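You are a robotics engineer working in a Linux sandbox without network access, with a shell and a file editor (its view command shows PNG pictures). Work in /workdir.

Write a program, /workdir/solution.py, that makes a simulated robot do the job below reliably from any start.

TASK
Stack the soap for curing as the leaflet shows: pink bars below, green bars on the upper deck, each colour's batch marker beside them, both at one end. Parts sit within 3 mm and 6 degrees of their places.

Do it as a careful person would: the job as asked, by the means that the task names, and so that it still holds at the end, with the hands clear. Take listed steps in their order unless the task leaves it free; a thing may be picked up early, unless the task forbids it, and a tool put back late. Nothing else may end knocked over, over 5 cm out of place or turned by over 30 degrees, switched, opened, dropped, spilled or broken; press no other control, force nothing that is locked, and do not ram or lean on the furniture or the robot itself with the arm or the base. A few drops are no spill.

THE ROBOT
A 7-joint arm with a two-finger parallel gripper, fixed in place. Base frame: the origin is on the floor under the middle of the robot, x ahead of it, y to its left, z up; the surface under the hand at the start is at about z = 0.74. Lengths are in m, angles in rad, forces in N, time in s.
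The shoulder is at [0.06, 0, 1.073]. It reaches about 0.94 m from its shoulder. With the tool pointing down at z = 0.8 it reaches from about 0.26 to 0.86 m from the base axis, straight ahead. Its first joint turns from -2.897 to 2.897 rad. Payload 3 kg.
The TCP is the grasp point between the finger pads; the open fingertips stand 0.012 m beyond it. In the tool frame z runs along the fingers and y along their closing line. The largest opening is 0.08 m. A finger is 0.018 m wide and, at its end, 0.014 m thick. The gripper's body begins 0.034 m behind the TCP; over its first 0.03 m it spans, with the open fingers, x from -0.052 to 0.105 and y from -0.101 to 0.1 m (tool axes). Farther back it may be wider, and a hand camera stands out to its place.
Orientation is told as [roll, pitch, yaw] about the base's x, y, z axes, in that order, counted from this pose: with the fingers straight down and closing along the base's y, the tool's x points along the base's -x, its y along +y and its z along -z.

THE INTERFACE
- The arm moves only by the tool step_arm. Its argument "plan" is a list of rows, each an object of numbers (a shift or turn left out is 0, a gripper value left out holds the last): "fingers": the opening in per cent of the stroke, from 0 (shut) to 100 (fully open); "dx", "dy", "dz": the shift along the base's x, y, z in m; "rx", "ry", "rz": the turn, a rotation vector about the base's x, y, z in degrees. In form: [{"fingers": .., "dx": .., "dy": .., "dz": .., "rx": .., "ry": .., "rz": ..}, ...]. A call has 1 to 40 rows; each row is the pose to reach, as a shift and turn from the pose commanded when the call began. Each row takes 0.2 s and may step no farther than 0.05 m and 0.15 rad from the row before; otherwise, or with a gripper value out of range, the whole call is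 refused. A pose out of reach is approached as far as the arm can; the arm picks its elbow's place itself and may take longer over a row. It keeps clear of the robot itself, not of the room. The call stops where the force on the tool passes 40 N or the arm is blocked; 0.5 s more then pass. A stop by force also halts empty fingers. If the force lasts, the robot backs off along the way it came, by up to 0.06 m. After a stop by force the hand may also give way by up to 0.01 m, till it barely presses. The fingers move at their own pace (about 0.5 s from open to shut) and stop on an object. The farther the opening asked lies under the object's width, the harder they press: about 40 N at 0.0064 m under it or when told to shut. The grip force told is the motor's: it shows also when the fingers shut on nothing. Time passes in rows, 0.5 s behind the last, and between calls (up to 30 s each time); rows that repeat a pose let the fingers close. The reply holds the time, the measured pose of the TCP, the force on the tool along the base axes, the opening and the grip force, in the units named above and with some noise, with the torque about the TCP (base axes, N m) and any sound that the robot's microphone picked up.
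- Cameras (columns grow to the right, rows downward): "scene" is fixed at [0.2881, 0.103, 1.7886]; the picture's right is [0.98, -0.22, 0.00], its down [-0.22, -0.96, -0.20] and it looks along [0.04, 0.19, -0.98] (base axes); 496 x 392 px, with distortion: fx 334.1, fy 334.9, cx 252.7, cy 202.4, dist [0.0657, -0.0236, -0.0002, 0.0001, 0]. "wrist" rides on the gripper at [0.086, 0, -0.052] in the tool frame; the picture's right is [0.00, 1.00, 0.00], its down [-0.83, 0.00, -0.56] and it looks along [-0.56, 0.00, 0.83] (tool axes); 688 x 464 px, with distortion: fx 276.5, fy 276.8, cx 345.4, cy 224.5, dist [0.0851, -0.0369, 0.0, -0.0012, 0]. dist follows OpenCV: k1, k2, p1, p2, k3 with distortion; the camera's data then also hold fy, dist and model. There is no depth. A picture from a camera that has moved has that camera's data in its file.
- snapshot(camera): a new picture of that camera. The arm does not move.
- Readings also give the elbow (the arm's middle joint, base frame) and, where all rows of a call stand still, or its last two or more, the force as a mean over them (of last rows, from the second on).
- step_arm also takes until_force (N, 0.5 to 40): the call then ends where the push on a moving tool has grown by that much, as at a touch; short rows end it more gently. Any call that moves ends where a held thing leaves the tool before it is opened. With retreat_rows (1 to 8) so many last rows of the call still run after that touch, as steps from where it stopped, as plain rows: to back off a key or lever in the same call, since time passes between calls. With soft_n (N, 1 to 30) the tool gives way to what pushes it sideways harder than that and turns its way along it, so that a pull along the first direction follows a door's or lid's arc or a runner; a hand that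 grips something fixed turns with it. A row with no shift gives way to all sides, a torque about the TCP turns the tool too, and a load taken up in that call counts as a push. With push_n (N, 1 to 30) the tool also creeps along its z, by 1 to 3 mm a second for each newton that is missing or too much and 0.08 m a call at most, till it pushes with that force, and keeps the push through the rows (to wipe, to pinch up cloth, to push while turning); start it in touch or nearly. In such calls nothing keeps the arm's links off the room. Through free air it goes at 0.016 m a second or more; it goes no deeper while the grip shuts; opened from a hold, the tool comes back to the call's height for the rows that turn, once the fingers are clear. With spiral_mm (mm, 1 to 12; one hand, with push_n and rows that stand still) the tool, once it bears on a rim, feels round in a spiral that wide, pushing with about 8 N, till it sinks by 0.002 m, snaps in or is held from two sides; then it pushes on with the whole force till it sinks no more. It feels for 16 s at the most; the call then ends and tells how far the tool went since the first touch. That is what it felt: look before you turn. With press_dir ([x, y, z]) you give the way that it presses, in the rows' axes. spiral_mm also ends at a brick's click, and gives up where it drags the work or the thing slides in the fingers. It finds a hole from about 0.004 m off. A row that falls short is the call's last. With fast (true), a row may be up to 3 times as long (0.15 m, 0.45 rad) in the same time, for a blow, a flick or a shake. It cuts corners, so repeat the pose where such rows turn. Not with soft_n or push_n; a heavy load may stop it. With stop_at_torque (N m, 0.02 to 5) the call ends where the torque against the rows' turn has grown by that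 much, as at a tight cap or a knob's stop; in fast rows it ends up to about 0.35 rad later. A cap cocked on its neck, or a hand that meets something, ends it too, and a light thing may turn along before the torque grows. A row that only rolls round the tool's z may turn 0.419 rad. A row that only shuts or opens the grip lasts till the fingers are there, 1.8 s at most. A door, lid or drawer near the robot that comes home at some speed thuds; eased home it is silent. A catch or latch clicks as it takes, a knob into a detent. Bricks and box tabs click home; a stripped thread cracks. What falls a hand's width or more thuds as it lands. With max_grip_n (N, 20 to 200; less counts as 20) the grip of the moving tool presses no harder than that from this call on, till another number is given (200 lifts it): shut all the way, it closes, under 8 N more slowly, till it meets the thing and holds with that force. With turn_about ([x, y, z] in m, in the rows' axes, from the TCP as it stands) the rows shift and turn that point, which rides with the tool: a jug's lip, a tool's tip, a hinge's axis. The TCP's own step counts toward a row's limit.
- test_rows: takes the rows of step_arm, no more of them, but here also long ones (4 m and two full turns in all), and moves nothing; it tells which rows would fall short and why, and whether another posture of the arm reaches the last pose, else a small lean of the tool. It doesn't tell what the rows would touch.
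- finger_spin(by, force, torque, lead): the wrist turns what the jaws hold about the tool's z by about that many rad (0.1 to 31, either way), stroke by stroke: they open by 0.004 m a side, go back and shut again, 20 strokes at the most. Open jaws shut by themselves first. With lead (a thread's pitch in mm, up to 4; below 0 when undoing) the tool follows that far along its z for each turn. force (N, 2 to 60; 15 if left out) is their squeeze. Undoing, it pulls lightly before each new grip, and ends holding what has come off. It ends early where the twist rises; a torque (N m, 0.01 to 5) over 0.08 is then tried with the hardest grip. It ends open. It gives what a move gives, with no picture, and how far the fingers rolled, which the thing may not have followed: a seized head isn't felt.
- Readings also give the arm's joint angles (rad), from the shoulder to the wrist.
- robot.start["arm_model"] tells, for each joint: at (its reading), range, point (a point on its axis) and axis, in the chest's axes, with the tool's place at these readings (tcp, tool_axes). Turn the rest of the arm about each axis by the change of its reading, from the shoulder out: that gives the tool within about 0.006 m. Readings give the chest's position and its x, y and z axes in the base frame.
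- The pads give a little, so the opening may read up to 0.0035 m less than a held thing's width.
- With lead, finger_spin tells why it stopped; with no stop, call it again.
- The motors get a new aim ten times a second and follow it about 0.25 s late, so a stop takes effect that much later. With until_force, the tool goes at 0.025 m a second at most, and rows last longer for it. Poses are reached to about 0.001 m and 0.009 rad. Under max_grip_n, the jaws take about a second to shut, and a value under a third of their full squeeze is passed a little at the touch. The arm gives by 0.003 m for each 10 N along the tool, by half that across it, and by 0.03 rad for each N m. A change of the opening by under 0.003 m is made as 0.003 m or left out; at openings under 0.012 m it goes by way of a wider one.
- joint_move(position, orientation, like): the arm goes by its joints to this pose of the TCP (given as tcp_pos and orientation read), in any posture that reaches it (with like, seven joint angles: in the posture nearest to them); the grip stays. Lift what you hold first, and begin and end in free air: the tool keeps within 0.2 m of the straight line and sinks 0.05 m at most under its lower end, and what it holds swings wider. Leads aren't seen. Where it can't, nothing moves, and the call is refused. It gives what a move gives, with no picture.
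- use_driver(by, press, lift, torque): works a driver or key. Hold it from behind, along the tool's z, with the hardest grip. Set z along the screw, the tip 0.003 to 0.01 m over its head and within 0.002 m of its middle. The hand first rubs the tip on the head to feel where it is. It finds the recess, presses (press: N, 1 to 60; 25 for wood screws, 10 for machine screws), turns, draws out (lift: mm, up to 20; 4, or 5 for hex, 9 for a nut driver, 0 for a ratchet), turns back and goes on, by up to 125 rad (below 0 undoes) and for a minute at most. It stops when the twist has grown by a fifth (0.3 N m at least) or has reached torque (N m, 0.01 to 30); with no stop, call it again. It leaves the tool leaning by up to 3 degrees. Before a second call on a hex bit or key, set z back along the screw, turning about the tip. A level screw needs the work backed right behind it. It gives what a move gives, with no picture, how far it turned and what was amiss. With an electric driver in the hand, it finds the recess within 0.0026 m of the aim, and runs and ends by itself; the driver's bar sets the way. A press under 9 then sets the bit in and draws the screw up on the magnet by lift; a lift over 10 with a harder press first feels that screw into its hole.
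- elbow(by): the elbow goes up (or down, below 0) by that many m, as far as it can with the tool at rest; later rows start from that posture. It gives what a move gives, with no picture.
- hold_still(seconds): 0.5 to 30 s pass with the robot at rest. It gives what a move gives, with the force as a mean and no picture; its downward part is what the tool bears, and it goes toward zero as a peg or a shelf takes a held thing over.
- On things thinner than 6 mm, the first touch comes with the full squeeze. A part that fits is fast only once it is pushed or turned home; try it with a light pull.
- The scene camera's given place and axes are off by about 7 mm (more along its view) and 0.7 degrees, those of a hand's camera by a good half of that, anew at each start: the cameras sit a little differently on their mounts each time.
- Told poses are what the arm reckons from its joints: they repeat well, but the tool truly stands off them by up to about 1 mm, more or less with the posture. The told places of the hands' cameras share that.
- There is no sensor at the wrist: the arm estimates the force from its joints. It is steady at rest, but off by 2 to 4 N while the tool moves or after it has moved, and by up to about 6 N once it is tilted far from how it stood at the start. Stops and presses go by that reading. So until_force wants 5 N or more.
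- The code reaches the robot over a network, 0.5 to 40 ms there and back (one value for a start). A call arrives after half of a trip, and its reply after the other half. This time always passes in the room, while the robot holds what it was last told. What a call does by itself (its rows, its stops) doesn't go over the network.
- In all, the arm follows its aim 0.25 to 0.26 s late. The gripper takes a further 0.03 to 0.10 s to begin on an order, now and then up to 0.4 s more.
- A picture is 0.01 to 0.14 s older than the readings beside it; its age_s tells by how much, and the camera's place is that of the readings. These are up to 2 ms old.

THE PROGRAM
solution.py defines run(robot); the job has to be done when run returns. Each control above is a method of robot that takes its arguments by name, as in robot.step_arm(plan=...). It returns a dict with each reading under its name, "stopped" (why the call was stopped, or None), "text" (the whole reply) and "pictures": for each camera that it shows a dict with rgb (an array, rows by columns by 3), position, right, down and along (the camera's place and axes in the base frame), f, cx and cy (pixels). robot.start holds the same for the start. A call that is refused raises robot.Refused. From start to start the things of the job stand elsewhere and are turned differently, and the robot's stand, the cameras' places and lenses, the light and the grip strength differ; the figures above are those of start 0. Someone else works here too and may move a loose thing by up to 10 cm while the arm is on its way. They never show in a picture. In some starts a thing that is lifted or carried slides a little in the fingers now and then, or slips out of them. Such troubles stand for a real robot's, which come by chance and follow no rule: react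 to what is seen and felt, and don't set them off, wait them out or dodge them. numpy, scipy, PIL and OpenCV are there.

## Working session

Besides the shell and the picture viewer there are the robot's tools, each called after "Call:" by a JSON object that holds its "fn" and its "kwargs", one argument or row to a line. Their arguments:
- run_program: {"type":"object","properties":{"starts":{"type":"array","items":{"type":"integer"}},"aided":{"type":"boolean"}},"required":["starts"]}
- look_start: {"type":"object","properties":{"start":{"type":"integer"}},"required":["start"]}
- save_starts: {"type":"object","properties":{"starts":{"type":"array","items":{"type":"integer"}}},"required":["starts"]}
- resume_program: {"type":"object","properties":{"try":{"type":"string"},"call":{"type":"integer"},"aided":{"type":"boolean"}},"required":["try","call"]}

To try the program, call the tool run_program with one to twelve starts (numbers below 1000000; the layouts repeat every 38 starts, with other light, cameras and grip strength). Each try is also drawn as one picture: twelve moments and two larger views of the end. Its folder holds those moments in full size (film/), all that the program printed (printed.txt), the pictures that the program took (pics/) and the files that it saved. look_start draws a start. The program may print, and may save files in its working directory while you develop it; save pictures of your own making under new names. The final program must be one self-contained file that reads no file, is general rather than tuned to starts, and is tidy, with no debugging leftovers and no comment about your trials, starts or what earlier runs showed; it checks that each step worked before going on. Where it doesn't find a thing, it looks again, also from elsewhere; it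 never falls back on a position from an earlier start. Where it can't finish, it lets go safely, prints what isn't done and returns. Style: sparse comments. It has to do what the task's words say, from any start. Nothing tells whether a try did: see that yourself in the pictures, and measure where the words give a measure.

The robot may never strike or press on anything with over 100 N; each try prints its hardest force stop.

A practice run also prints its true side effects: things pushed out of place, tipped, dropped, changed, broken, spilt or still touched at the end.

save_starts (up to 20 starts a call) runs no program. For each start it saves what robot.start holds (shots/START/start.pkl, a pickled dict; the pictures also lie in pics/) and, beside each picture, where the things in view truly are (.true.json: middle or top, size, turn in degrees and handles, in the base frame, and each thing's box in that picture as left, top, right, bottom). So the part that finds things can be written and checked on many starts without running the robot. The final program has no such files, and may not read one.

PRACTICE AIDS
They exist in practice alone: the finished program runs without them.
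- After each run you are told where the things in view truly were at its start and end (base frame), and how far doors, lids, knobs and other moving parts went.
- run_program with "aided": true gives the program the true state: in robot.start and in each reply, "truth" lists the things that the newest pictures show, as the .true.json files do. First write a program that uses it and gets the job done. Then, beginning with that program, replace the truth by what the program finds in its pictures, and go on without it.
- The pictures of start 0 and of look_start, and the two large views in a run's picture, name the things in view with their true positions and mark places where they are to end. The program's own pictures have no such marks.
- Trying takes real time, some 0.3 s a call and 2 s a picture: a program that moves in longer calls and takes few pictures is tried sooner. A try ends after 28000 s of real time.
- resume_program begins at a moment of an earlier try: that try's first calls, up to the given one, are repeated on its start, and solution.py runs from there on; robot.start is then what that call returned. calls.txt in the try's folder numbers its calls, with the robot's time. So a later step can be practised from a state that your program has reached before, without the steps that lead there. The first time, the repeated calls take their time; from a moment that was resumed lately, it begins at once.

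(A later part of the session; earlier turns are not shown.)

```bash
cd /workdir; ls; wc -l src/*; cat build.sh; cat src/a_base.py
```

```text
build.sh
cal0.py
cam.py
col0.py
dl.py
lib0.py
m2.py
m3.py
m4.py
m5.py
meas.py
mo.py
pics
rl.py
runs
shots
solution.py
src
start0
t1.py
t10.py
t11.py
t12.py
t13.py
t14.py
t15.py
t16.py
t17.py
t2.py
t3.py
t4.py
t5.py
t6.py
t7.py
t8.py
t9.py
tl.py
v
x4.npy
  412 src/a_base.py
  127 src/b_detect.py
   98 src/b_find.py
  136 src/b_fit.py
  126 src/c_arm.py
  203 src/d_plan.py
   44 src/dev.py
  140 src/e_order.py
  314 src/f_job.py
   15 src/t_reach.py
   25 src/t_survey.py
 1640 total
cd /workdir/src; cat a_base.py b_find.py b_fit.py b_detect.py c_arm.py d_plan.py e_order.py f_job.py dev.py > ../solution.py; cd ..; python -c "import ast;ast.parse(open('solution.py').read())"; python -m pyflakes solution.py 2>/dev/null | head
"""Builds the soap curing stack in the leaflet's order: pink bars and marker, posts, deck, green bars and marker.

Poses are 4x4 matrices in the base frame, lengths in m, angles in rad.
"""
import itertools
from collections import Counter, namedtuple

import cv2
import numpy as np
from scipy.optimize import least_squares
from scipy.spatial.transform import Rotation

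TABLE = 0.74
DEG = np.pi / 180


class Failure(Exception):
    """The job can't go on."""


class Setback(Exception):
    """A step didn't work out, or things aren't where they were, around `spot`."""

    def __init__(self, reason, spot=None):
        super().__init__(reason)
        self.spot = spot


# ---------------------------------------------------------------- poses

def shift(x=0.0, y=0.0, z=0.0):
    T = np.eye(4)
    T[:3, 3] = x, y, z
    return T


def turn(x=0.0, y=0.0, z=0.0):
    T = np.eye(4)
    T[:3, :3] = cv2.Rodrigues(np.array([x, y, z], float))[0]
    return T


def step(d):
    return shift(*d[:3]) @ turn(*d[3:])


def inv(T):
    out = np.eye(4)
    out[:3, :3] = T[:3, :3].T
    out[:3, 3] = -T[:3, 3] @ T[:3, :3]
    return out


def apply(T, points):
    return np.asarray(points) @ T[:3, :3].T + T[:3, 3]


def rotvec(T):
    return Rotation.from_matrix(T[:3, :3]).as_rotvec()


def heading(T):
    return np.arctan2(T[1, 0], T[0, 0])


def wrap(angle):
    return (angle + np.pi) % (2 * np.pi) - np.pi


def at_height(T, z):
    return shift(z=z - T[2, 3]) @ T


def apart(A, B):
    """Distance and angle between two poses."""
    return norm(A[:3, 3] - B[:3, 3]), np.arccos(np.clip(((A[:3, :3] * B[:3, :3]).sum() - 1) / 2, -1, 1))


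def norm(v):
    return np.linalg.norm(v, axis=-1)


def ramp(x, low, high):
    return np.clip((x - low) / (high - low), 0, 1)


DOWN = turn(y=np.pi)


# ---------------------------------------------------------------- shapes

class Solid:
    """A convex solid through rings of vertices (counter-clockwise, from the bottom up)."""

    def __init__(self, rings, sharp=True):
        rings = np.array(rings, float)
        levels, n = rings.shape[:2]
        self.corners = rings.reshape(-1, 3)
        self.centre = self.corners.mean(0)
        self.swollen = self.corners + 0.004 * np.sign(np.round(self.corners - self.centre, 6))
        after = np.roll(rings, -1, 1)
        normals = np.cross(after[:-1] - rings[:-1], rings[1:] - rings[:-1]).reshape(-1, 3)
        normals = np.vstack([normals / norm(normals)[:, None], [[0, 0, -1], [0, 0, 1]]])
        self.planes = np.c_[normals, -(normals @ self.corners.T).max(1)]
        self.edges = []
        for k, i in itertools.product(range(levels), range(n)):
            below = (k - 1) * n + i if k else -2
            above = k * n + i if k < levels - 1 else -1
            self.edges.append((rings[k, i], after[k, i], below, above, sharp or k in (0, levels - 1)))
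            if k < levels - 1:
                self.edges.append((rings[k, i], rings[k + 1, i], above, k * n + (i - 1) % n, sharp))

    def entry(self, eye, rays):
        """Where each ray from the eye enters the solid, in ray lengths; inf where it misses."""
        gap = self.planes[:, :3] @ eye + self.planes[:, 3]
        rate = rays @ self.planes[:, :3].T + 1e-12
        t = -gap / rate
        first = np.where(rate < 0, t, 0).max(1)
        last = np.where(rate > 0, t, np.inf).min(1)
        return np.where(first < last, first, np.inf)


def rectangle(xs, ys, z):
    x0, x1 = sorted(xs)
    y0, y1 = sorted(ys)
    return [(x0, y0, z), (x1, y0, z), (x1, y1, z), (x0, y1, z)]


def both(half, middle=0.0):
    return middle - half, middle + half


def box(xs, ys, zs):
    return Solid([rectangle(xs, ys, z) for z in sorted(zs)])


def lathe(*profile):
    a = np.arange(20) * np.pi / 10
    return Solid([np.c_[1.006 * r * np.cos(a), 1.006 * r * np.sin(a), np.full(20, z)] for r, z in profile], False)


def spread(a, b, spacing):
    n = max(1, round(norm(np.subtract(b, a)) / spacing))
    return a + np.outer((np.arange(n) + 0.5) / n, np.subtract(b, a))


class Shape:
    """Convex solids, with sample points on their edges (for pictures) and faces (for clearance)."""

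    def __init__(self, solids, spacing=0.0025, holes=()):
        self.solids, self.holes = solids, holes
        corners = np.vstack([s.corners for s in solids])
        self.low, self.high = corners.min(0), corners.max(0)
        self.boxes = np.array([np.c_[s.corners.min(0), s.corners.max(0)] for s in solids])
        self.centre = (self.low + self.high) / 2
        self.radius = norm(corners - self.centre).max()
        rows = [(p, (b - a) / norm(b - a), s.centre - p, s.planes[f], s.planes[g], sharp)
                for s in solids for a, b, f, g, sharp in s.edges for p in spread(a, b, spacing)]
        # Where solids adjoin there is no edge.
        rows = [row for row, gap in zip(rows, self.distance(np.array([r[0] + 3e-4 * np.array([r[3][:3] - r[4][:3], r[4][:3] - r[3][:3]]) for r in rows]).reshape(-1, 3)).reshape(-1, 2).min(1)) if gap > 0]
        for hole, a in itertools.product(holes, np.arange(16) * np.pi / 8):
            out = np.array([np.cos(a), np.sin(a), 0])
            rows.append((hole + 0.0055 * out, (-out[1], out[0], 0), out, (0, 0, 1, 0), (0, 0, -1, 0), True))
        self.points, self.along, self.inward, self.face_a, self.face_b, self.sharp = map(np.array, zip(*rows))
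        cells = np.random.default_rng(0).uniform(self.low, self.high, (4000, 3))
        self.body = cells[self.distance(cells) < -0.0015][:150]
        cell = max(0.005, 1.5 * spacing)
        cells = np.array(list(itertools.product(*(np.linspace(a, b, 2 + int((b - a) / cell)) for a, b in zip(self.low, self.high)))))
        cloud = np.vstack([corners, self.points, cells[abs(self.distance(cells) + 0.4 * cell) < 0.5 * cell]])
        self.cloud = cloud[np.unique(np.round(cloud / 0.002), axis=0, return_index=True)[1]]

    def distance(self, points):
        """Signed distance of points from the shape, a little low off its corners."""
        return np.min([(points @ s.planes[:, :3].T + s.planes[:, 3]).max(1) for s in self.solids], 0)

    def outline(self, eye):
        """Edge points that face the eye: places, directions, inward directions, and which lie on the silhouette."""
        eye = np.append(eye, 1)
        a, b = self.face_a @ eye > 0, self.face_b @ eye > 0
        use = (a != b) | (a & b & self.sharp)
        return self.points[use], self.along[use], self.inward[use], (a != b)[use]


SLOTS = 0.046 * (np.arange(6) - 2.5)
SLOT_DEPTH = 0.008
HOLE_X, HOLE_Y = 0.157, 0.040
HOLES = np.array([(x * HOLE_X, y * HOLE_Y, 0) for x in (-1, 1) for y in (-1, 0, 1)])
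PEG, POST_BODY = 0.013, 0.095
DECK_HEIGHT, BASE_HEIGHT, HOLDER_HEIGHT = 0.018, 0.028, 0.016


def rack(height):
    solids = [Solid([rectangle(both(half, x), both(0.047), z)
                     for half, z in ((0.0085, -SLOT_DEPTH), (0.0085, -0.002), (0.0065, 0))])
              for x in 0.046 * np.arange(-3, 4)]
    for s in (-1, 1):
        solids += [box((s * 0.142, s * 0.172), both(0.055), (-DECK_HEIGHT, 0)),
                   box(both(0.142), (s * 0.047, s * 0.055), (-DECK_HEIGHT, 0)),
                   box(both(0.142), (s * 0.018, s * 0.032), (-0.014, -SLOT_DEPTH))]
    if height > DECK_HEIGHT:
        solids.append(box(both(0.172), both(0.055), (-height, -DECK_HEIGHT)))
    return Shape(solids, 0.005, HOLES)


# A rack's origin is the middle of its top; every other origin is the middle of the foot, with x across the thickness.
LOW_PEG = lathe((0.003, 0), (0.005, 0.003), (0.005, PEG))
SHAPES = {
    "bar": Shape([box(both(0.013), both(0.044), (0, 0.064))]
                 + [Solid([rectangle(both(0.0125), both(0.0045, y), 0.064), rectangle(both(0.012), both(0.002, y), 0.066)])
                    for y in (-0.03, -0.01, 0.01, 0.03)]),
    "marker": Shape([box(both(0.006), both(0.022), (0.021, 0.051)), lathe((0.009, PEG), (0.009, 0.021)), LOW_PEG], 0.0015),
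    "post": Shape([lathe((0.009, PEG), (0.009, PEG + POST_BODY)), LOW_PEG,
                   lathe((0.005, PEG + POST_BODY), (0.005, 0.118), (0.003, 0.121))]),
    "base": rack(BASE_HEIGHT),
    "deck": rack(DECK_HEIGHT),
    "holder": Shape([box(both(0.0675), both(0.020), (0, HOLDER_HEIGHT))], 0.004),
    "leaflet": Shape([Solid([rectangle(both(0.212), (0, 0.195), 0), rectangle(both(0.212), (0.140, 0.144), 0.266)])], 0.008),
}
SHAPES["leaflet"].cloud = SHAPES["leaflet"].cloud * (1.03, 1.03, 1.06) - (0, 0.006, 0)


class Thing:
    def __init__(self, kind, colour, T):
        self.kind, self.colour, self.T = kind, colour, T
        self.shape = SHAPES[kind]
        self.place = self.pose = None

    def __str__(self):
        return f"{self.colour} {self.kind}" if self.kind in ("bar", "marker") else self.kind

    @property
    def centre(self):
        return apply(self.T, self.shape.centre)

    @property
    def upright(self):
        return self.T[2, 2] > 0.97

    @property
    def flat(self):
        return self.kind == "bar" and abs(self.T[2, 0]) > 0.7

    @property
    def cloud(self):
        return apply(self.T, self.shape.cloud)

    @property
    def sort(self):
        return self.kind, self.colour

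    @property
    def done(self):
        return self.place is not None and self.place.wants == self.sort

    def at(self, T):
        return Thing(self.kind, self.colour, T)

    def entry(self, eye, rays):
        out = np.full(len(rays), np.inf)
        to = self.centre - eye
        near = to @ to - (rays @ to) ** 2 / (rays ** 2).sum(1) < self.shape.radius ** 2
        if near.any():
            eye, rays = apply(inv(self.T), eye), rays[near] @ self.T[:3, :3]
            out[near] = np.min([s.entry(eye, rays) for s in self.shape.solids], 0)
        return out

    def distance(self, points):
        return self.shape.distance(apply(inv(self.T), points))

    def overlaps(self, other):
        if norm(self.centre - other.centre) > self.shape.radius + other.shape.radius:
            return False
        return any((a.distance(apply(b.T, b.shape.body)) < -0.001).mean() > 0.04 for a, b in ((self, other), (other, self)))


def finger_solids(opening):
    """Both fingers as the hand camera sees them, slightly enlarged, in the tool frame."""
    levels = ((-0.045, 0.008, 0.027), (-0.022, 0.008, 0.027), (-0.007, 0, 0.0155), (0.0105, 0, 0.0155))
    solids = []
    for s in (-1, 1):
        rings = [rectangle(both(0.0105), (s * (opening / 2 + a - 0.0012), s * (opening / 2 + b)), z) for z, a, b in levels]
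        solids += [Solid(rings[k:k + 2]) for k in range(3)]
    return solids


def hand_boxes(opening):
    """The gripper as boxes in the tool frame (rows of x, y and z spans); the first ten are the fingers."""
    w = opening / 2
    steps = ((0, 0.0145, -0.007, 0.012), (0, 0.0163, -0.0105, -0.007), (0, 0.0182, -0.013, -0.0105),
             (0.003, 0.021, -0.018, -0.013), (0.005, 0.026, -0.036, -0.018))
    fingers = [(both(0.009), sorted((s * (w + a), s * (w + b))), (z0, z1)) for s in (-1, 1) for a, b, z0, z1 in steps]
    return np.array(fingers + [
        (both(0.021), both(0.102), (-0.065, -0.034)), (both(0.032), both(0.104), (-0.130, -0.065)),
        ((-0.053, -0.02), both(0.020), (-0.088, -0.038)), ((0.068, 0.108), both(0.018), (-0.082, -0.038)),
        ((0.02, 0.08), both(0.008), (-0.120, -0.060)), (both(0.05), both(0.05), (-0.300, -0.105)),
        (both(0.045), both(0.095), (-0.165, -0.130))])


# ---------------------------------------------------------------- pictures

def chroma(rgb):
    log = np.log(cv2.GaussianBlur(rgb.astype(np.float32), (0, 0), 0.8) + 6)
    return np.stack([log[..., 0] - log[..., 1], log[..., 2] - log[..., 1]], -1)


def colour_cast(picture):
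    values = chroma(picture["rgb"])[picture["rgb"][..., 1] > 50]
    cast = np.array([0.03, -0.08])
    for reach in (0.16, 0.1):
        cast = np.median(np.vstack([values[norm(values - cast) < reach], cast]), 0)
    return cast.astype(np.float32)


class View:
    """A picture with its camera model, the likeness of each pixel to each colour, and the fingers in it."""

    # hue and half its width in degrees, and the saturations between which the likeness rises
    COLOURS = {"pink": (14, 32, 0.09, 0.19), "green": (-140, 38, 0.07, 0.16), "blue": (128, 30, 0.07, 0.16),
               "wood": (-57, 22, 0.15, 0.26), "brown": (-43, 17, 0.28, 0.45)}

    def __init__(self, picture, cast, fix=np.eye(4), tool=None, opening=None):
        self.rgb = picture["rgb"]
        self.smooth = cv2.GaussianBlur(self.rgb, (0, 0), 0.6)
        u, _, vt = np.linalg.svd(np.array([picture["right"], picture["down"], picture["along"]]).T)
        self.told = shift(*picture["position"])
        self.told[:3, :3] = u @ vt
        self.T = self.told @ fix
        self.f = np.array([picture["f"], picture.get("fy", picture["f"])])
        self.c = np.array([picture["cx"], picture["cy"]])
        self.dist = np.array(picture.get("dist", np.zeros(5)), float)
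        self.size = np.array(self.rgb.shape[1::-1])
        self.tool, self.opening = tool, opening
        raw = chroma(self.rgb)
        self.like = self.classify(raw - cast, self.COLOURS)
        # Overexposure washes out both the colour and the cast.
        glare = ramp(self.smooth.max(-1).astype(np.float32), 200, 232)
        for name, like in self.classify(2.2 * raw, ("pink", "green")).items():
            self.like[name] = np.maximum(self.like[name], glare * like)
        self.like["white"] = ramp(norm(raw - cast), 0.2, 0.11) * ramp(self.smooth[..., 1].astype(np.float32), 25, 45)
        self.like["dark"] = ramp(self.smooth.max(-1).astype(np.float32), 42, 26) * (1 - self.like["blue"])
        self.frame = np.ones(self.rgb.shape[:2], np.uint8)
        self.frame[-16:] = tool is None
        self.free = self.frame.copy()
        if tool is not None:
            for solid in finger_solids(opening):
                self.paint(self.free, apply(tool, solid.corners), 0)

    def classify(self, c, names):
        hue, saturation = np.degrees(np.arctan2(c[..., 1], c[..., 0])), norm(c)
        return {name: ramp(abs((hue - h + 180) % 360 - 180), w + 6, w - 6) * ramp(saturation, low, high)
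                for name in names for h, w, low, high in [self.COLOURS[name]]}

    @property
    def eye(self):
        return self.T[:3, 3]

    def project(self, points):
        q = (np.asarray(points) - self.eye) @ self.T[:3, :3]
        z = np.maximum(q[..., 2], 1e-4)
        x, y = q[..., 0] / z, q[..., 1] / z
        r = np.minimum(x * x + y * y, 2.6)
        k1, k2, p1, p2, k3 = self.dist
        g = 1 + r * (k1 + r * (k2 + r * k3))
        xc, yc = np.clip(x, -2, 2), np.clip(y, -2, 2)
        uv = np.stack([x * g + 2 * p1 * xc * yc + p2 * (r + 2 * xc * xc), y * g + p1 * (r + 2 * yc * yc) + 2 * p2 * xc * yc], -1)
        return np.clip(uv * self.f + self.c, -2e4, 2e4)

    def rays(self, uv):
        camera = np.array([[self.f[0], 0, self.c[0]], [0, self.f[1], self.c[1]], [0, 0, 1]])
        xy = cv2.undistortPoints(np.array(uv, float).reshape(-1, 1, 2), camera, self.dist)[:, 0]
        return np.c_[xy, np.ones(len(xy))] @ self.T[:3, :3].T

    def on_level(self, uv, z):
        rays = self.rays(uv)
        return self.eye + rays * ((z - self.eye[2]) / np.minimum(rays[:, 2:], -0.02))

    def paint(self, image, points, value):
        hull = cv2.convexHull(np.round(self.project(points)).astype(np.int32))
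        cv2.fillConvexPoly(image, hull, value)

    def hide(self, thing):
        for solid, image in itertools.product(thing.shape.solids, (self.free, self.frame)):
            self.paint(image, apply(thing.T, solid.swollen), 0)

    def likeness(self, thing, uv):
        own = sample(self.like[thing.colour], uv)
        also = {"marker": {"white": 0.7}, "post": {"wood": 0.4, "dark": 0.6}}.get(thing.kind, {})
        return np.max([own] + [weight * sample(self.like[name], uv) for name, weight in also.items()], 0)

    def sees(self, points, things, depth=None):
        """Which points lie in the picture with nothing before them (or before `depth` along their rays)."""
        uv, local = self.project(points), apply(inv(self.tool), points)
        held = (abs(local[:, 1]) < self.opening / 2 + 0.002) & (local[:, 2] < 0.03) | (local[:, 0] > 0.011)
        keep = np.where(held, sample(self.frame, uv), sample(self.free, uv)) > 0.99
        rays = points[keep] - self.eye
        first = np.min([t.entry(self.eye, rays) for t in things] + [np.full(len(rays), np.inf)], 0)
        keep[keep] = first > (1 if depth is None else depth[keep]) - 0.0008 / norm(rays)
        return keep


def sample(image, uv, method=cv2.INTER_LINEAR):
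    if not uv.size:
        return np.zeros(uv.shape[:-1] + image.shape[2:], np.float32)
    grid = np.asarray(uv, np.float32).reshape(-1, uv.shape[-2], 2)
    out = cv2.remap(image, grid, None, method, borderMode=cv2.BORDER_CONSTANT, borderValue=0)
    return out.reshape(uv.shape[:-1] + image.shape[2:]).astype(np.float32)


def level_grid(centre, half, z, cell):
    a = np.arange(-round(half / cell), round(half / cell) + 1) * cell
    x, y = np.meshgrid(centre[0] + a, centre[1] + a)
    return np.stack([x, y, np.full(x.shape, z)], -1)
```

```bash
cd /workdir; cat src/b_find.py src/b_fit.py
```

```text
# ---------------------------------------------------------------- finding the racks

def table_centre(views):
    for view in views:
        v, u = np.nonzero(cv2.erode((view.like["blue"] * view.free > 0.8).astype(np.uint8), np.ones((3, 3))))
        if len(u) > 500:
            points = view.on_level(np.c_[u, v], TABLE)
            points = points[norm(points[:, :2]) < 1.15]
            if len(points) > 500:
                return np.mean(np.percentile(points, [5, 95], axis=0), 0)
    return None


def best_matches(image, grid, template, half, yaws, count, apart):
    """Best places (score, x, y, yaw) of a pattern, given as a function of x and y, in a level map."""
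    cell = grid[0, 1, 0] - grid[0, 0, 0]
    patch = level_grid((0, 0), half, 0, cell)
    scores = np.array([cv2.filter2D(image, -1, template(*apply(turn(z=-yaw), patch).transpose(2, 0, 1)[:2]).astype(np.float32),
                                    borderType=cv2.BORDER_CONSTANT) for yaw in yaws])
    best, which, found = scores.max(0), scores.argmax(0), []
    for _ in range(count):
        i = np.unravel_index(best.argmax(), best.shape)
        found.append((best[i], *grid[i][:2], yaws[which[i]]))
        best[norm(grid - grid[i]) < apart] = -1
    return found


def rack_pattern(x, y):
    inside = (abs(x) < 0.172) & (abs(y) < 0.055)
    slot = abs(x[..., None] - SLOTS).min(-1) < 0.0135
    gaps = slot & ((abs(y) < 0.015) | (abs(abs(y) - 0.04) < 0.005))
    wood = inside & ~(slot & (abs(y) < 0.047) & (abs(abs(y) - 0.025) > 0.006))
    around = (abs(x) < 0.19) & (abs(y) < 0.073) & ((abs(x) > 0.177) | (abs(y) > 0.061))
    return wood / wood.sum() - 0.6 * gaps / gaps.sum() - 0.4 * around / around.sum()


def find_racks(view, centre, away):
    """The base and the deck on the table, with y pointing roughly along `away`, or None."""
    grid = level_grid(centre, 0.45, TABLE + 0.02, 0.003)
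    uv = view.project(grid)
    lit = view.like["wood"] * ramp(view.rgb[..., 0].astype(np.float32), 35, 70)
    found = best_matches(sample(lit, uv), grid, rack_pattern, 0.205, np.arange(0, 180, 2) * DEG, 2, 0.105)
    if found[1][0] < 0.3:
        return None
    poses, blue = [], []
    for _, x, y, yaw in found:
        T = shift(x, y, TABLE) @ turn(z=yaw)
        poses.append(T if T[:2, 1] @ away[:2] > 0 else T @ turn(z=np.pi))
        gaps = np.array([(s + a, b, 0.004) for s in SLOTS for a in (-0.008, 0, 0.008) for b in np.arange(-0.012, 0.013, 0.004)])
        blue.append(sample(view.like["blue"], view.project(apply(T, gaps))).mean())
    k = int(np.argmin(blue))
    return Thing("base", "wood", poses[k] @ shift(z=BASE_HEIGHT)), Thing("deck", "wood", poses[1 - k] @ shift(z=DECK_HEIGHT))


def find_hole(view, point, reach):
    """The pixel of a dark round hole near a point on a level face, or None."""
    sight = view.eye - point
    grid = level_grid(point, reach + 0.008, point[2], 0.0004)
    uv = view.project(grid)
    if sight[2] < 0.45 * norm(sight) or sample(view.free, uv)[::8, ::8].mean() < 0.9:
        return None
    red = sample(view.rgb, uv, cv2.INTER_CUBIC)[..., 0]
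    closed = cv2.morphologyEx(red, cv2.MORPH_CLOSE, cv2.getStructuringElement(cv2.MORPH_ELLIPSE, (37, 37)))
    _, _, stats, centres = cv2.connectedComponentsWithStats((red < 0.57 * closed - 2).astype(np.uint8))
    for (left, top, w, h, area), middle in zip(stats[1:], centres[1:]):
        offset = (middle - len(grid) // 2) * 0.0004
        whole = min(left, top) > 0 and max(left + w, top + h) < len(grid)
        if whole and 380 < area < 800 and abs(w - h) < 5 and 0.7 < area / (w * h) < 0.88 and norm(offset) < reach:
            return view.project(point + np.append(offset, 0))
    return None


def calibrate(views, racks):
    """Fits the hand camera's mounting error and the racks' poses to their holes. Returns the error as a pose."""
    starts = [r.T for r in racks]

    def use(x):
        for view in views:
            view.T = view.told @ step(x[:6])
        for r, T, d in zip(racks, starts, x[6:].reshape(-1, 3)):
            r.T = T @ shift(d[0], d[1]) @ turn(z=d[2])
        return np.vstack([apply(r.T, HOLES) for r in racks])

    def errors(x):
        holes = use(x)
        return np.concatenate([view.project(holes[k]) - uv for view, k, uv in seen] + [x[:3] / 0.01, x[3:6] / 0.02])

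    x = np.zeros(6 + 3 * len(racks))
    for reach in (0.016, 0.007, 0.004):
        holes = use(x)
        seen = [(view, k, uv) for view in views for k, hole in enumerate(holes)
                for uv in [find_hole(view, hole, reach)] if uv is not None]
        if len(seen) < 16:
            return None
        x = least_squares(errors, x, loss="cauchy" if reach < 0.01 else "soft_l1", f_scale=0.5, x_scale=0.001).x
    return step(x[:6]) if np.median(abs(errors(x))) < 0.5 else None


# ---------------------------------------------------------------- fitting shapes to pictures

def seen_edges(view, thing, others):
    """A thing's visible edge points: places, pixels, inward normals there, how squarely each shows, silhouette flags."""
    points, along, inward, rim = thing.shape.outline(apply(inv(thing.T), view.eye))
    keep = view.sees(apply(thing.T, points), [thing, *others])
    points, along, inward, rim = points[keep], along[keep], inward[keep], rim[keep]
    uv, ahead, inside = (view.project(apply(thing.T, points + d)) for d in (0, 1e-4 * along, 1e-3 * inward))
    length = norm(ahead - uv) + 1e-9
    normal = (ahead - uv)[:, ::-1] * (1, -1) / length[:, None]
    normal *= np.where(((inside - uv) * normal).sum(1) < 0, -1, 1)[:, None]
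    return points, uv, normal, length * norm(apply(thing.T, points) - view.eye) / (1e-4 * view.f[0]), rim


def edge_matches(view, thing, others, reach):
    """Pairs a thing's visible edge points with colour edges: points, normals, matched pixels, weights, silhouette flags."""
    points, uv, normal, square, rim = seen_edges(view, thing, others)
    if len(points) < 6:
        return None
    if not len(thing.shape.holes):
        rim = rim & np.isinf(thing.entry(view.eye, view.rays(uv - 1.5 * normal)))
    pixels = np.maximum(1.2, reach * view.f[0] / norm(apply(thing.T, points) - view.eye))[:, None]
    s = np.arange(-np.ceil(pixels.max()) - 2.5, np.ceil(pixels.max()) + 2.6, 0.5)
    line = uv[:, None] + s[:, None] * normal[:, None]
    colour, like, free = sample(view.smooth, line, cv2.INTER_CUBIC), view.likeness(thing, line), sample(view.frame, line)
    change = norm(colour[:, 2:] - colour[:, :-2])
    here, before, after = change[:, 3:-3], change[:, 2:-4], change[:, 4:-2]
    inner, outer, s = like[:, 8:], like[:, :-8], s[4:-4]
    fits = np.where(rim[:, None], (0.1 + inner) * (1 - 0.6 * outer), 0.4 * np.minimum(inner, outer))
    strength = np.minimum(here / (colour[:, 4:-4].mean(-1) + 25), 0.45) * fits * (here >= before) * (here > after)
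    strength *= (abs(s) <= pixels + 0.3) * (free[:, 4:-4] > 0.99)
    rows = np.arange(len(uv))
    best = rows, (strength * np.exp(-0.7 * (s / pixels) ** 2)).argmax(1)
    offset = s[best[1]] + 0.25 * np.clip((after[best] - before[best]) / (2 * here[best] - before[best] - after[best] + 1e-6), -1, 1)
    weight = ramp(strength[best], 0.01, 0.12) * ramp(square, 0.2, 0.5)
    return points, normal, uv + offset[:, None] * normal, weight, rim & (square > 0.4)


def fit(thing, views, others, freedom, reaches=(0.004, 0.002, 0.001), frame=None, telling=None):
    """Moves a thing onto its edges in the pictures and returns the share of its outline that meets an edge.

    `freedom` tells how far it may plausibly shift and turn along the axes of `frame` (default: level, at its middle).
    With `telling`, one of these axes, the edges that tell the shift along it count most.
    """
    frame = shift(*thing.centre) if frame is None else frame
    local, freedom = inv(frame) @ thing.T, np.array(freedom, float)
    axes = np.diag(freedom)[freedom > 0]
    x = np.zeros(len(axes))

    def errors(x):
        T = frame @ step(x @ axes) @ local
        return np.concatenate([((view.project(apply(T, m[0])) - m[2]) * m[1]).sum(1) for view, m in matches])

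    for reach in reaches:
        matches = [(view, m) for view in views for m in [edge_matches(view, thing, others, reach)] if m]
        if not matches:
            return 0.0
        weight, rim = (np.concatenate([m[k] for _, m in matches]) for k in (3, 4))
        pixel = np.concatenate([np.full(len(m[0]), norm(thing.centre - view.eye) / view.f[0]) for view, m in matches])
        now = errors(x)
        J = np.array([(errors(x + d) - now) / 1e-3 for d in 1e-3 * np.eye(len(x))]).reshape(len(x), len(now)).T
        start, left = x, now
        for width in (0.6, 0.4, 0.25, 0.25):
            w = 0.25 * weight / (1 + (left / np.maximum(0.5, width * reach / pixel)) ** 2) ** 2
            x = start - np.linalg.solve(J.T @ (w[:, None] * J) + np.eye(len(x)), J.T @ (w * now) + start)
            left = now + J @ (x - start)
        thing.T = frame @ step(x @ axes) @ local
    met = ramp(weight, 0, 0.5) * (abs(left) < np.maximum(0.9, 0.0006 / pixel))
    share = rim * (1 if telling is None else 0.1 + (J[:, telling] * pixel / freedom[telling]) ** 2 * 3)
    return met @ share / (share.sum() + 5)


def refit(thing, views, others, freedom, offsets, frame=None):
    """Like `fit`, but from several offsets along the axes of `frame`, keeping the best."""
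    frame = shift(*thing.centre) if frame is None else frame
    tries = [thing.at(frame @ step(d) @ inv(frame) @ thing.T) for d in offsets]
    supports = [fit(t, views, others, freedom, frame=frame) for t in tries]
    k = int(np.argmax(supports))
    thing.T = tries[k].T
    return supports[k]


def contrast(thing, view, others, way):
    """How much more of its colour shows just inside a thing's outline than just outside, above all across a direction."""
    points, uv, normal, _, rim = seen_edges(view, thing, others)
    if len(points) < 6:
        return 0.0
    rate = ((view.project(apply(thing.T, points) + 1e-3 * way) - uv) * normal).sum(1)
    inner, outer = (uv[:, None] + s * np.array([3, 5, 7])[:, None] * normal[:, None] for s in (1, -1))
    weight = rim * (0.1 + abs(rate)) * np.isinf(thing.entry(view.eye, view.rays(outer[:, 0])))
    weight *= sample(view.free if thing.kind == "post" else view.frame, outer).min(1)
    return (view.likeness(thing, inner) - view.likeness(thing, outer)).mean(1) @ weight / (weight.sum() + 1)


def find_slide(thing, view, others):
    """The pose to which a held thing has slid, mostly downward. Changes too small or too unsure to tell are left out."""
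    down = -view.tool[2, :3]
    frame = view.tool @ turn(y=np.arctan2(down[0], down[2]))
    slender = thing.kind == "post"
    freedom = (0.001, 0.0007, 0.01, 0.005, 0.005 if slender else 0.03, 0.05 if thing.kind == "marker" else 0.003)

    def attempt(offset):
        trial = thing.at(frame @ step(offset) @ inv(frame) @ thing.T)
        support = fit(trial, [view], others, freedom, frame=frame, telling=2) + contrast(trial, view, others, frame[:3, 2])
        change = inv(frame) @ trial.T @ inv(thing.T) @ frame
        d = np.r_[change[:3, 3], rotvec(change)]
        oddness = (15 * abs(d[0]) + 0.6 * abs(d[4]) + 30 * max(0, -d[2] - 0.002)) * (1 + slender)
        return support / 2 - min(0.25, oddness), support / 2, d

    tries = [attempt((0, 0, z, 0, 0, 0)) for z in np.arange(0, 0.04 if slender else 0.026, 0.002)]
    for _ in range(4):
        best = max(tries, key=lambda t: t[0])
        tries += [attempt(best[2] + (s * x, 0, s * z, 0, s * a, 0)) for s in (-1, 1)
                  for x, z, a in ((0.003, 0, 0), (0, 0.002, 0), (0, 0, 0.08), (0, 0, 0.2))]
        if max(t[0] for t in tries) < best[0] + 0.01:
            break
    score, support, d = max(tries, key=lambda t: t[0])
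    log("load", thing, first=tries[0][1], sup=support, d=1000 * d[:3], r=d[3:] / DEG)
    across = abs(d[0]) > 0.002 or abs(d[4]) > 2 * DEG
    d = d * (across, 0, abs(d[2]) > 0.0022, 0, across, abs(d[5]) > DEG)
    return frame @ step(d) @ inv(frame) @ thing.T if support > 0.5 or score > tries[0][0] + 0.2 else thing.T


def filling(thing, views, others):
    """How much of a thing shows its colour where it should, and how much of it is in view (1 for a whole view)."""
    points = apply(thing.T, thing.shape.body)
    values = [view.likeness(thing, view.project(points[view.sees(points, others, thing.entry(view.eye, points - view.eye))]))
              for view in views]
    values = np.concatenate(values)
    return values.sum() / max(len(values), 1), len(values) / len(points)


ON_TABLE = (0.01, 0.01, 0, 0, 0, 0.2)
LOOSE = (0.01, 0.01, 0.01, 0.2, 0.2, 0.2)
```

```bash
cd /workdir; cat src/b_detect.py src/c_arm.py
```

```text
# ---------------------------------------------------------------- finding the other things

# Resting poses on the table, each with the height at which it is looked for.
RESTS = {
    "bar": [(shift(), 0.064), (shift(-0.033, 0, 0.013) @ turn(y=90 * DEG), 0.026), (shift(0, 0.033, 0.044) @ turn(x=90 * DEG), 0.088)],
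    "marker": [(shift(), 0.051), (shift(-0.025, 0, 0.0105) @ turn(y=95 * DEG), 0.0125)],
    "post": [(shift(z=0.003), 0.095), (shift(-0.06, 0, 0.009) @ turn(y=90 * DEG), 0.010)],
    "holder": [(shift(), HOLDER_HEIGHT)],
}


def level_map(views, probe, grid, known):
    """How well the views agree that each point of a level grid has the probe's colour, known things left aside."""
    total, count = np.zeros(grid.shape[:2]), np.zeros(grid.shape[:2])
    for view in views:
        free = view.free.copy()
        for thing in known:
            if thing.centre[2] + thing.shape.radius > grid[0, 0, 2] and thing.kind not in ("base", "deck", "holder"):
                for solid in thing.shape.solids:
                    corners = apply(thing.T, solid.corners)
                    if corners[:, 2].max() > grid[0, 0, 2] - 0.004:
                        view.paint(free, np.c_[corners[:, :2], np.maximum(corners[:, 2], grid[0, 0, 2])], 0)
        uv = view.project(grid)
        sight = view.eye - grid
        weight = sample(free, uv) * ramp(sight[..., 2] / norm(sight), 0.25, 0.5)
        total += weight * view.likeness(probe, uv)
        count += weight
    return total / (count + 0.05)


def candidates(views, kind, colour, rest, centre, half, known, count, floor=TABLE):
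    T, level = rest
    probe = Thing(kind, colour, T)
    grid = level_grid(centre, half, floor + level, 0.002)
    image = ramp(level_map(views, probe, grid, known), 0.3, 0.9).astype(np.float32)

    def pattern(x, y):
        gap = probe.distance(np.c_[x.ravel(), y.ravel(), np.full(x.size, level - 0.003)]).reshape(x.shape)
        inside = gap < 0
        distance = cv2.distanceTransform((~inside).astype(np.uint8), cv2.DIST_L2, 3) * 0.002
        ring = (distance > 0.003) & (distance < 0.011)
        return inside / inside.sum() - 0.8 * ring / ring.sum()

    upright = T[2, 2] > 0.9
    yaws = np.arange(0, 1 if kind == "post" and upright else 360 if kind == "marker" and not upright else 180, 5) * DEG
    reach = 0.025 if kind == "post" and upright else probe.shape.radius + 0.012
    return [(score, probe.at(shift(x, y, floor) @ turn(z=yaw) @ T))
            for score, x, y, yaw in best_matches(image, grid, pattern, reach, yaws, count, 0.02) if score > 0.25]


def find_leaflet(views, base):
    def pattern(x, y):
        sheet = (abs(x) < 0.208) & (abs(y - 0.012) < 0.008)
        before = (abs(x) < 0.208) & (abs(y + 0.010) < 0.006)
        beside = (abs(abs(x) - 0.228) < 0.010) & (abs(y - 0.012) < 0.012)
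        return sheet / sheet.sum() - 0.5 * before / before.sum() - 0.5 * beside / beside.sum()

    leaflet = Thing("leaflet", "white", np.eye(4))
    grid = level_grid(apply(base.T, (0, 0.12, 0)), 0.36, TABLE, 0.003)
    image = level_map(views, leaflet, grid, []).astype(np.float32)
    (score, x, y, yaw), = best_matches(image, grid, pattern, 0.25, heading(base.T) + np.arange(-40, 41) * DEG, 1, 0)
    leaflet.T = shift(x, y, TABLE) @ turn(z=yaw)
    return leaflet if score > 0.45 else None


class Table:
    """The blue top, with y pointing the leaflet's way."""

    half = np.array([0.394, 0.309])

    def __init__(self, views, leaflet):
        def pattern(x, y):
            edge = np.maximum(abs(x) - self.half[0], abs(y) - self.half[1])
            return -np.sign(edge) * (abs(edge) < 0.02)

        grid = level_grid(leaflet.T[:2, 3], 0.65, TABLE, 0.005)
        image = level_map(views, Thing("holder", "blue", np.eye(4)), grid, []).astype(np.float32)
        (_, x, y, yaw), = best_matches(image, grid, pattern, 0.48, heading(leaflet.T) + np.arange(-12, 13) * DEG, 1, 0)
        self.T = shift(x, y, TABLE) @ turn(z=yaw)

    def holds(self, points, margin=0.0):
        return (abs(apply(inv(self.T), points)[..., :2]) < self.half - margin).all(-1)


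def search(views, wanted, known, centre, half):
    """Looks for things, given as a list of (kind, colour), besides the known ones. Returns those found."""
    wanted, found = list(wanted), []
    for attempt in range(3):
        offers = sorted((offer for kind, colour in set(wanted) for rest in RESTS[kind][:3 if attempt else 1]
                         for offer in candidates(views, kind, colour, rest, centre, half, known + found, wanted.count((kind, colour)) + 2)),
                        key=lambda offer: -offer[0])
        likely = []
        for score, thing in offers:
            if score > 0.5 and not any(thing.overlaps(t) for t in known + found + likely):
                likely.append(thing)
        rated = []
        for _, thing in offers:
            if not any(thing.overlaps(t) for t in known + found):
                others = known + found + [t for t in likely if t is not thing and not t.overlaps(thing)]
                support, (fill, seen) = fit(thing, views, others, ON_TABLE), filling(thing, views, others)
                if support > 0.45 and fill > 0.45 and seen > 0.6:
                    rated.append((support * fill, thing))
        for _, thing in sorted(rated, key=lambda r: -r[0]):
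            if (thing.kind, thing.colour) in wanted and not any(thing.overlaps(t) for t in known + found):
                wanted.remove((thing.kind, thing.colour))
                found.append(thing)
        if not wanted:
            break
    return found


def stray_area(view, things, spot, reach=0.2):
    """How much pink or green that belongs to no known thing shows round a spot."""
    area = 0.0
    for colour in ("pink", "green"):
        known = 1 - view.free
        for thing in things:
            if thing.colour in (colour, "white"):
                for solid in thing.shape.solids:
                    view.paint(known, apply(thing.T, solid.swollen), 1)
        v, u = np.nonzero(cv2.erode(((view.like[colour] > 0.7) & (known == 0) & (view.smooth.max(-1) > 50)).astype(np.uint8), np.ones((5, 5))))
        if len(u):
            points = view.on_level(np.c_[u, v], max(spot[2], TABLE + 0.03))
            area += ((norm(points - view.eye) / view.f[0]) ** 2)[norm(points - spot) < reach].sum()
    return area


# ---------------------------------------------------------------- the arm

def read_pose(reply):
    T = shift(*reply["tcp_pos"])
    T[:3, :3] = Rotation.from_euler("xyz", reply["orientation"]).as_matrix()
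    return T @ DOWN


class Kinematics:
    def __init__(self, start):
        model = start["arm_model"]
        chest = np.array(start["chest position"])
        self.at, self.range = np.array(model["at"]), np.array(model["range"])
        self.points = np.array(model["point"]) + chest
        self.axes = np.array(model["axis"]) / norm(model["axis"])[:, None]
        self.shoulder = self.points[0]
        self.tool = read_pose(start)
        wrist = apply(inv(self.tool), self.points[5])
        self.wrist_back, self.wrist_aside = -wrist[2], norm(wrist[:2])
        self.length = norm(self.points[3] - self.shoulder) + norm(self.points[5] - self.points[3])

    def slack(self, tools):
        """By how much the arm would be short of straight at each tool pose."""
        to = tools[..., :3, 3] - self.wrist_back * tools[..., :3, 2] - self.shoulder
        along = (to * tools[..., :3, 2]).sum(-1)
        return self.length - np.hypot(along, np.sqrt((to ** 2).sum(-1) - along ** 2) - self.wrist_aside)

    def forward(self, q):
        R, t, points, axes = np.eye(3), np.zeros(3), [], []
        for point, axis, angle in zip(self.points, self.axes, q - self.at):
            points.append(R @ point + t)
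            axes.append(R @ axis)
            R = R @ cv2.Rodrigues(axis * angle)[0]
            t = points[-1] - R @ point
        T = shift(*t)
        T[:3, :3] = R
        return T @ self.tool, np.array(points), np.array(axes)

    def split(self, T):
        """The tool's yaw, unwrapped to suit the last joint's range, and its lean in the yawed frame."""
        R = T @ DOWN
        w = Rotation.from_matrix(R[:3, :3]).as_quat()
        yaw = 2 * np.arctan2(w[2], w[3])
        middle = self.bearing(T) - self.range[6].mean()
        return middle + wrap(yaw - middle), rotvec(turn(z=-yaw) @ R)

    def bearing(self, T):
        return np.arctan2(T[1, 3] - self.shoulder[1], T[0, 3] - self.shoulder[0])

    def solve(self, T):
        """Joint places of an elbow-up posture for a tool pose, or None where it is out of comfortable reach."""
        if self.slack(T) < 0.001:
            return None
        bearing = self.bearing(T)
        q = np.array([bearing, 0.3, 0, 1.9, 0, 0.9, bearing - self.split(T)[0]])
        low = np.maximum(self.range[:, 0] + 0.12, (-9, -9, -1.0, 0.55, -2.2, -9, -9))
        high = np.minimum(self.range[:, 1] - (0.12, 0.12, 0.12, 0.04, 0.12, 0.2, 0.12), (9, 9, 1.0, 9, 2.2, 9, 9))
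        ease = np.array([1, 1, 0.5, 1, 0.6, 1, 1])
        for _ in range(30):
            now, points, axes = self.forward(q)
            error = np.r_[T[:3, 3] - now[:3, 3], 0.3 * cv2.Rodrigues(T[:3, :3] @ now[:3, :3].T)[0][:, 0]]
            if norm(error) < 7e-4:
                return points
            J, weights = np.c_[np.cross(axes, now[:3, 3] - points), 0.3 * axes].T, ease
            for _ in range(2):
                move = weights * J.T.dot(np.linalg.solve(J * weights @ J.T + 1e-4 * np.eye(6), error))
                weights = ease * ~((q <= low) & (move < 0) | (q >= high) & (move > 0))
            q = np.clip(q + move / max(1, abs(move).max() / 0.5), low, high)
        return None

    def between(self, A, B, stride=0.045, angle=0.13, least=1):
        """Poses from A (left out) to B, turning the way that the last joint allows."""
        (yaw_a, lean_a), (yaw_b, lean_b) = self.split(A), self.split(B)
        sweep = np.hypot(yaw_b - yaw_a, norm(lean_b - lean_a))
        n = max(least, int(np.ceil(max(norm(B[:3, 3] - A[:3, 3]) / stride, sweep / angle))))
        return [shift(*(A[:3, 3] + k * (B[:3, 3] - A[:3, 3]))) @ turn(z=yaw_a + k * (yaw_b - yaw_a))
                @ turn(*(lean_a + k * (lean_b - lean_a))) @ DOWN for k in np.arange(1, n + 1) / n]


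class Arm:
    def __init__(self, robot):
        self.robot = robot
        self.kinematics = Kinematics(robot.start)
        self.reply = robot.start
        self.aim = self.T

    @property
    def T(self):
        return read_pose(self.reply)

    @property
    def width(self):
        return self.reply["width"]

    def follow(self, poses, opening=None, **options):
        """Runs through the poses, one to a row. Returns why the arm stopped early, or None."""
        for k in range(0, len(poses), 20):
            part, rows = poses[k:k + 20], []
            for T in part:
                values = np.r_[T[:3, 3] - self.aim[:3, 3], rotvec(T @ inv(self.aim)) / DEG]
                rows.append(dict(zip(("dx", "dy", "dz", "rx", "ry", "rz"), map(float, values))))
                if opening is not None:
                    rows[-1]["fingers"] = float(np.clip(opening / 0.0008, 0, 100))
            self.reply = self.robot.step_arm(plan=rows, **options)
            # The commanded pose isn't told: it is tracked from the rows and pulled toward the readings.
            error = inv(part[-1]) @ self.T
            if self.reply["stopped"] or norm(error[:3, 3]) > 0.002 or norm(rotvec(error)) > 0.02:
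                self.aim = self.T
            else:
                self.aim = part[-1] @ step(0.25 * np.r_[error[:3, 3], rotvec(error)])
            if self.reply["stopped"]:
                return self.reply["stopped"]
        return None

    def move(self, *goals, stride=0.045, rest=0, **options):
        poses = [self.aim]
        for goal in goals:
            poses += self.kinematics.between(poses[-1], goal, stride)
        return self.follow(poses[1:] + poses[-1:] * rest, **options)

    def grip(self, opening):
        aim = self.aim
        self.follow([aim], opening)
        self.aim = aim
```

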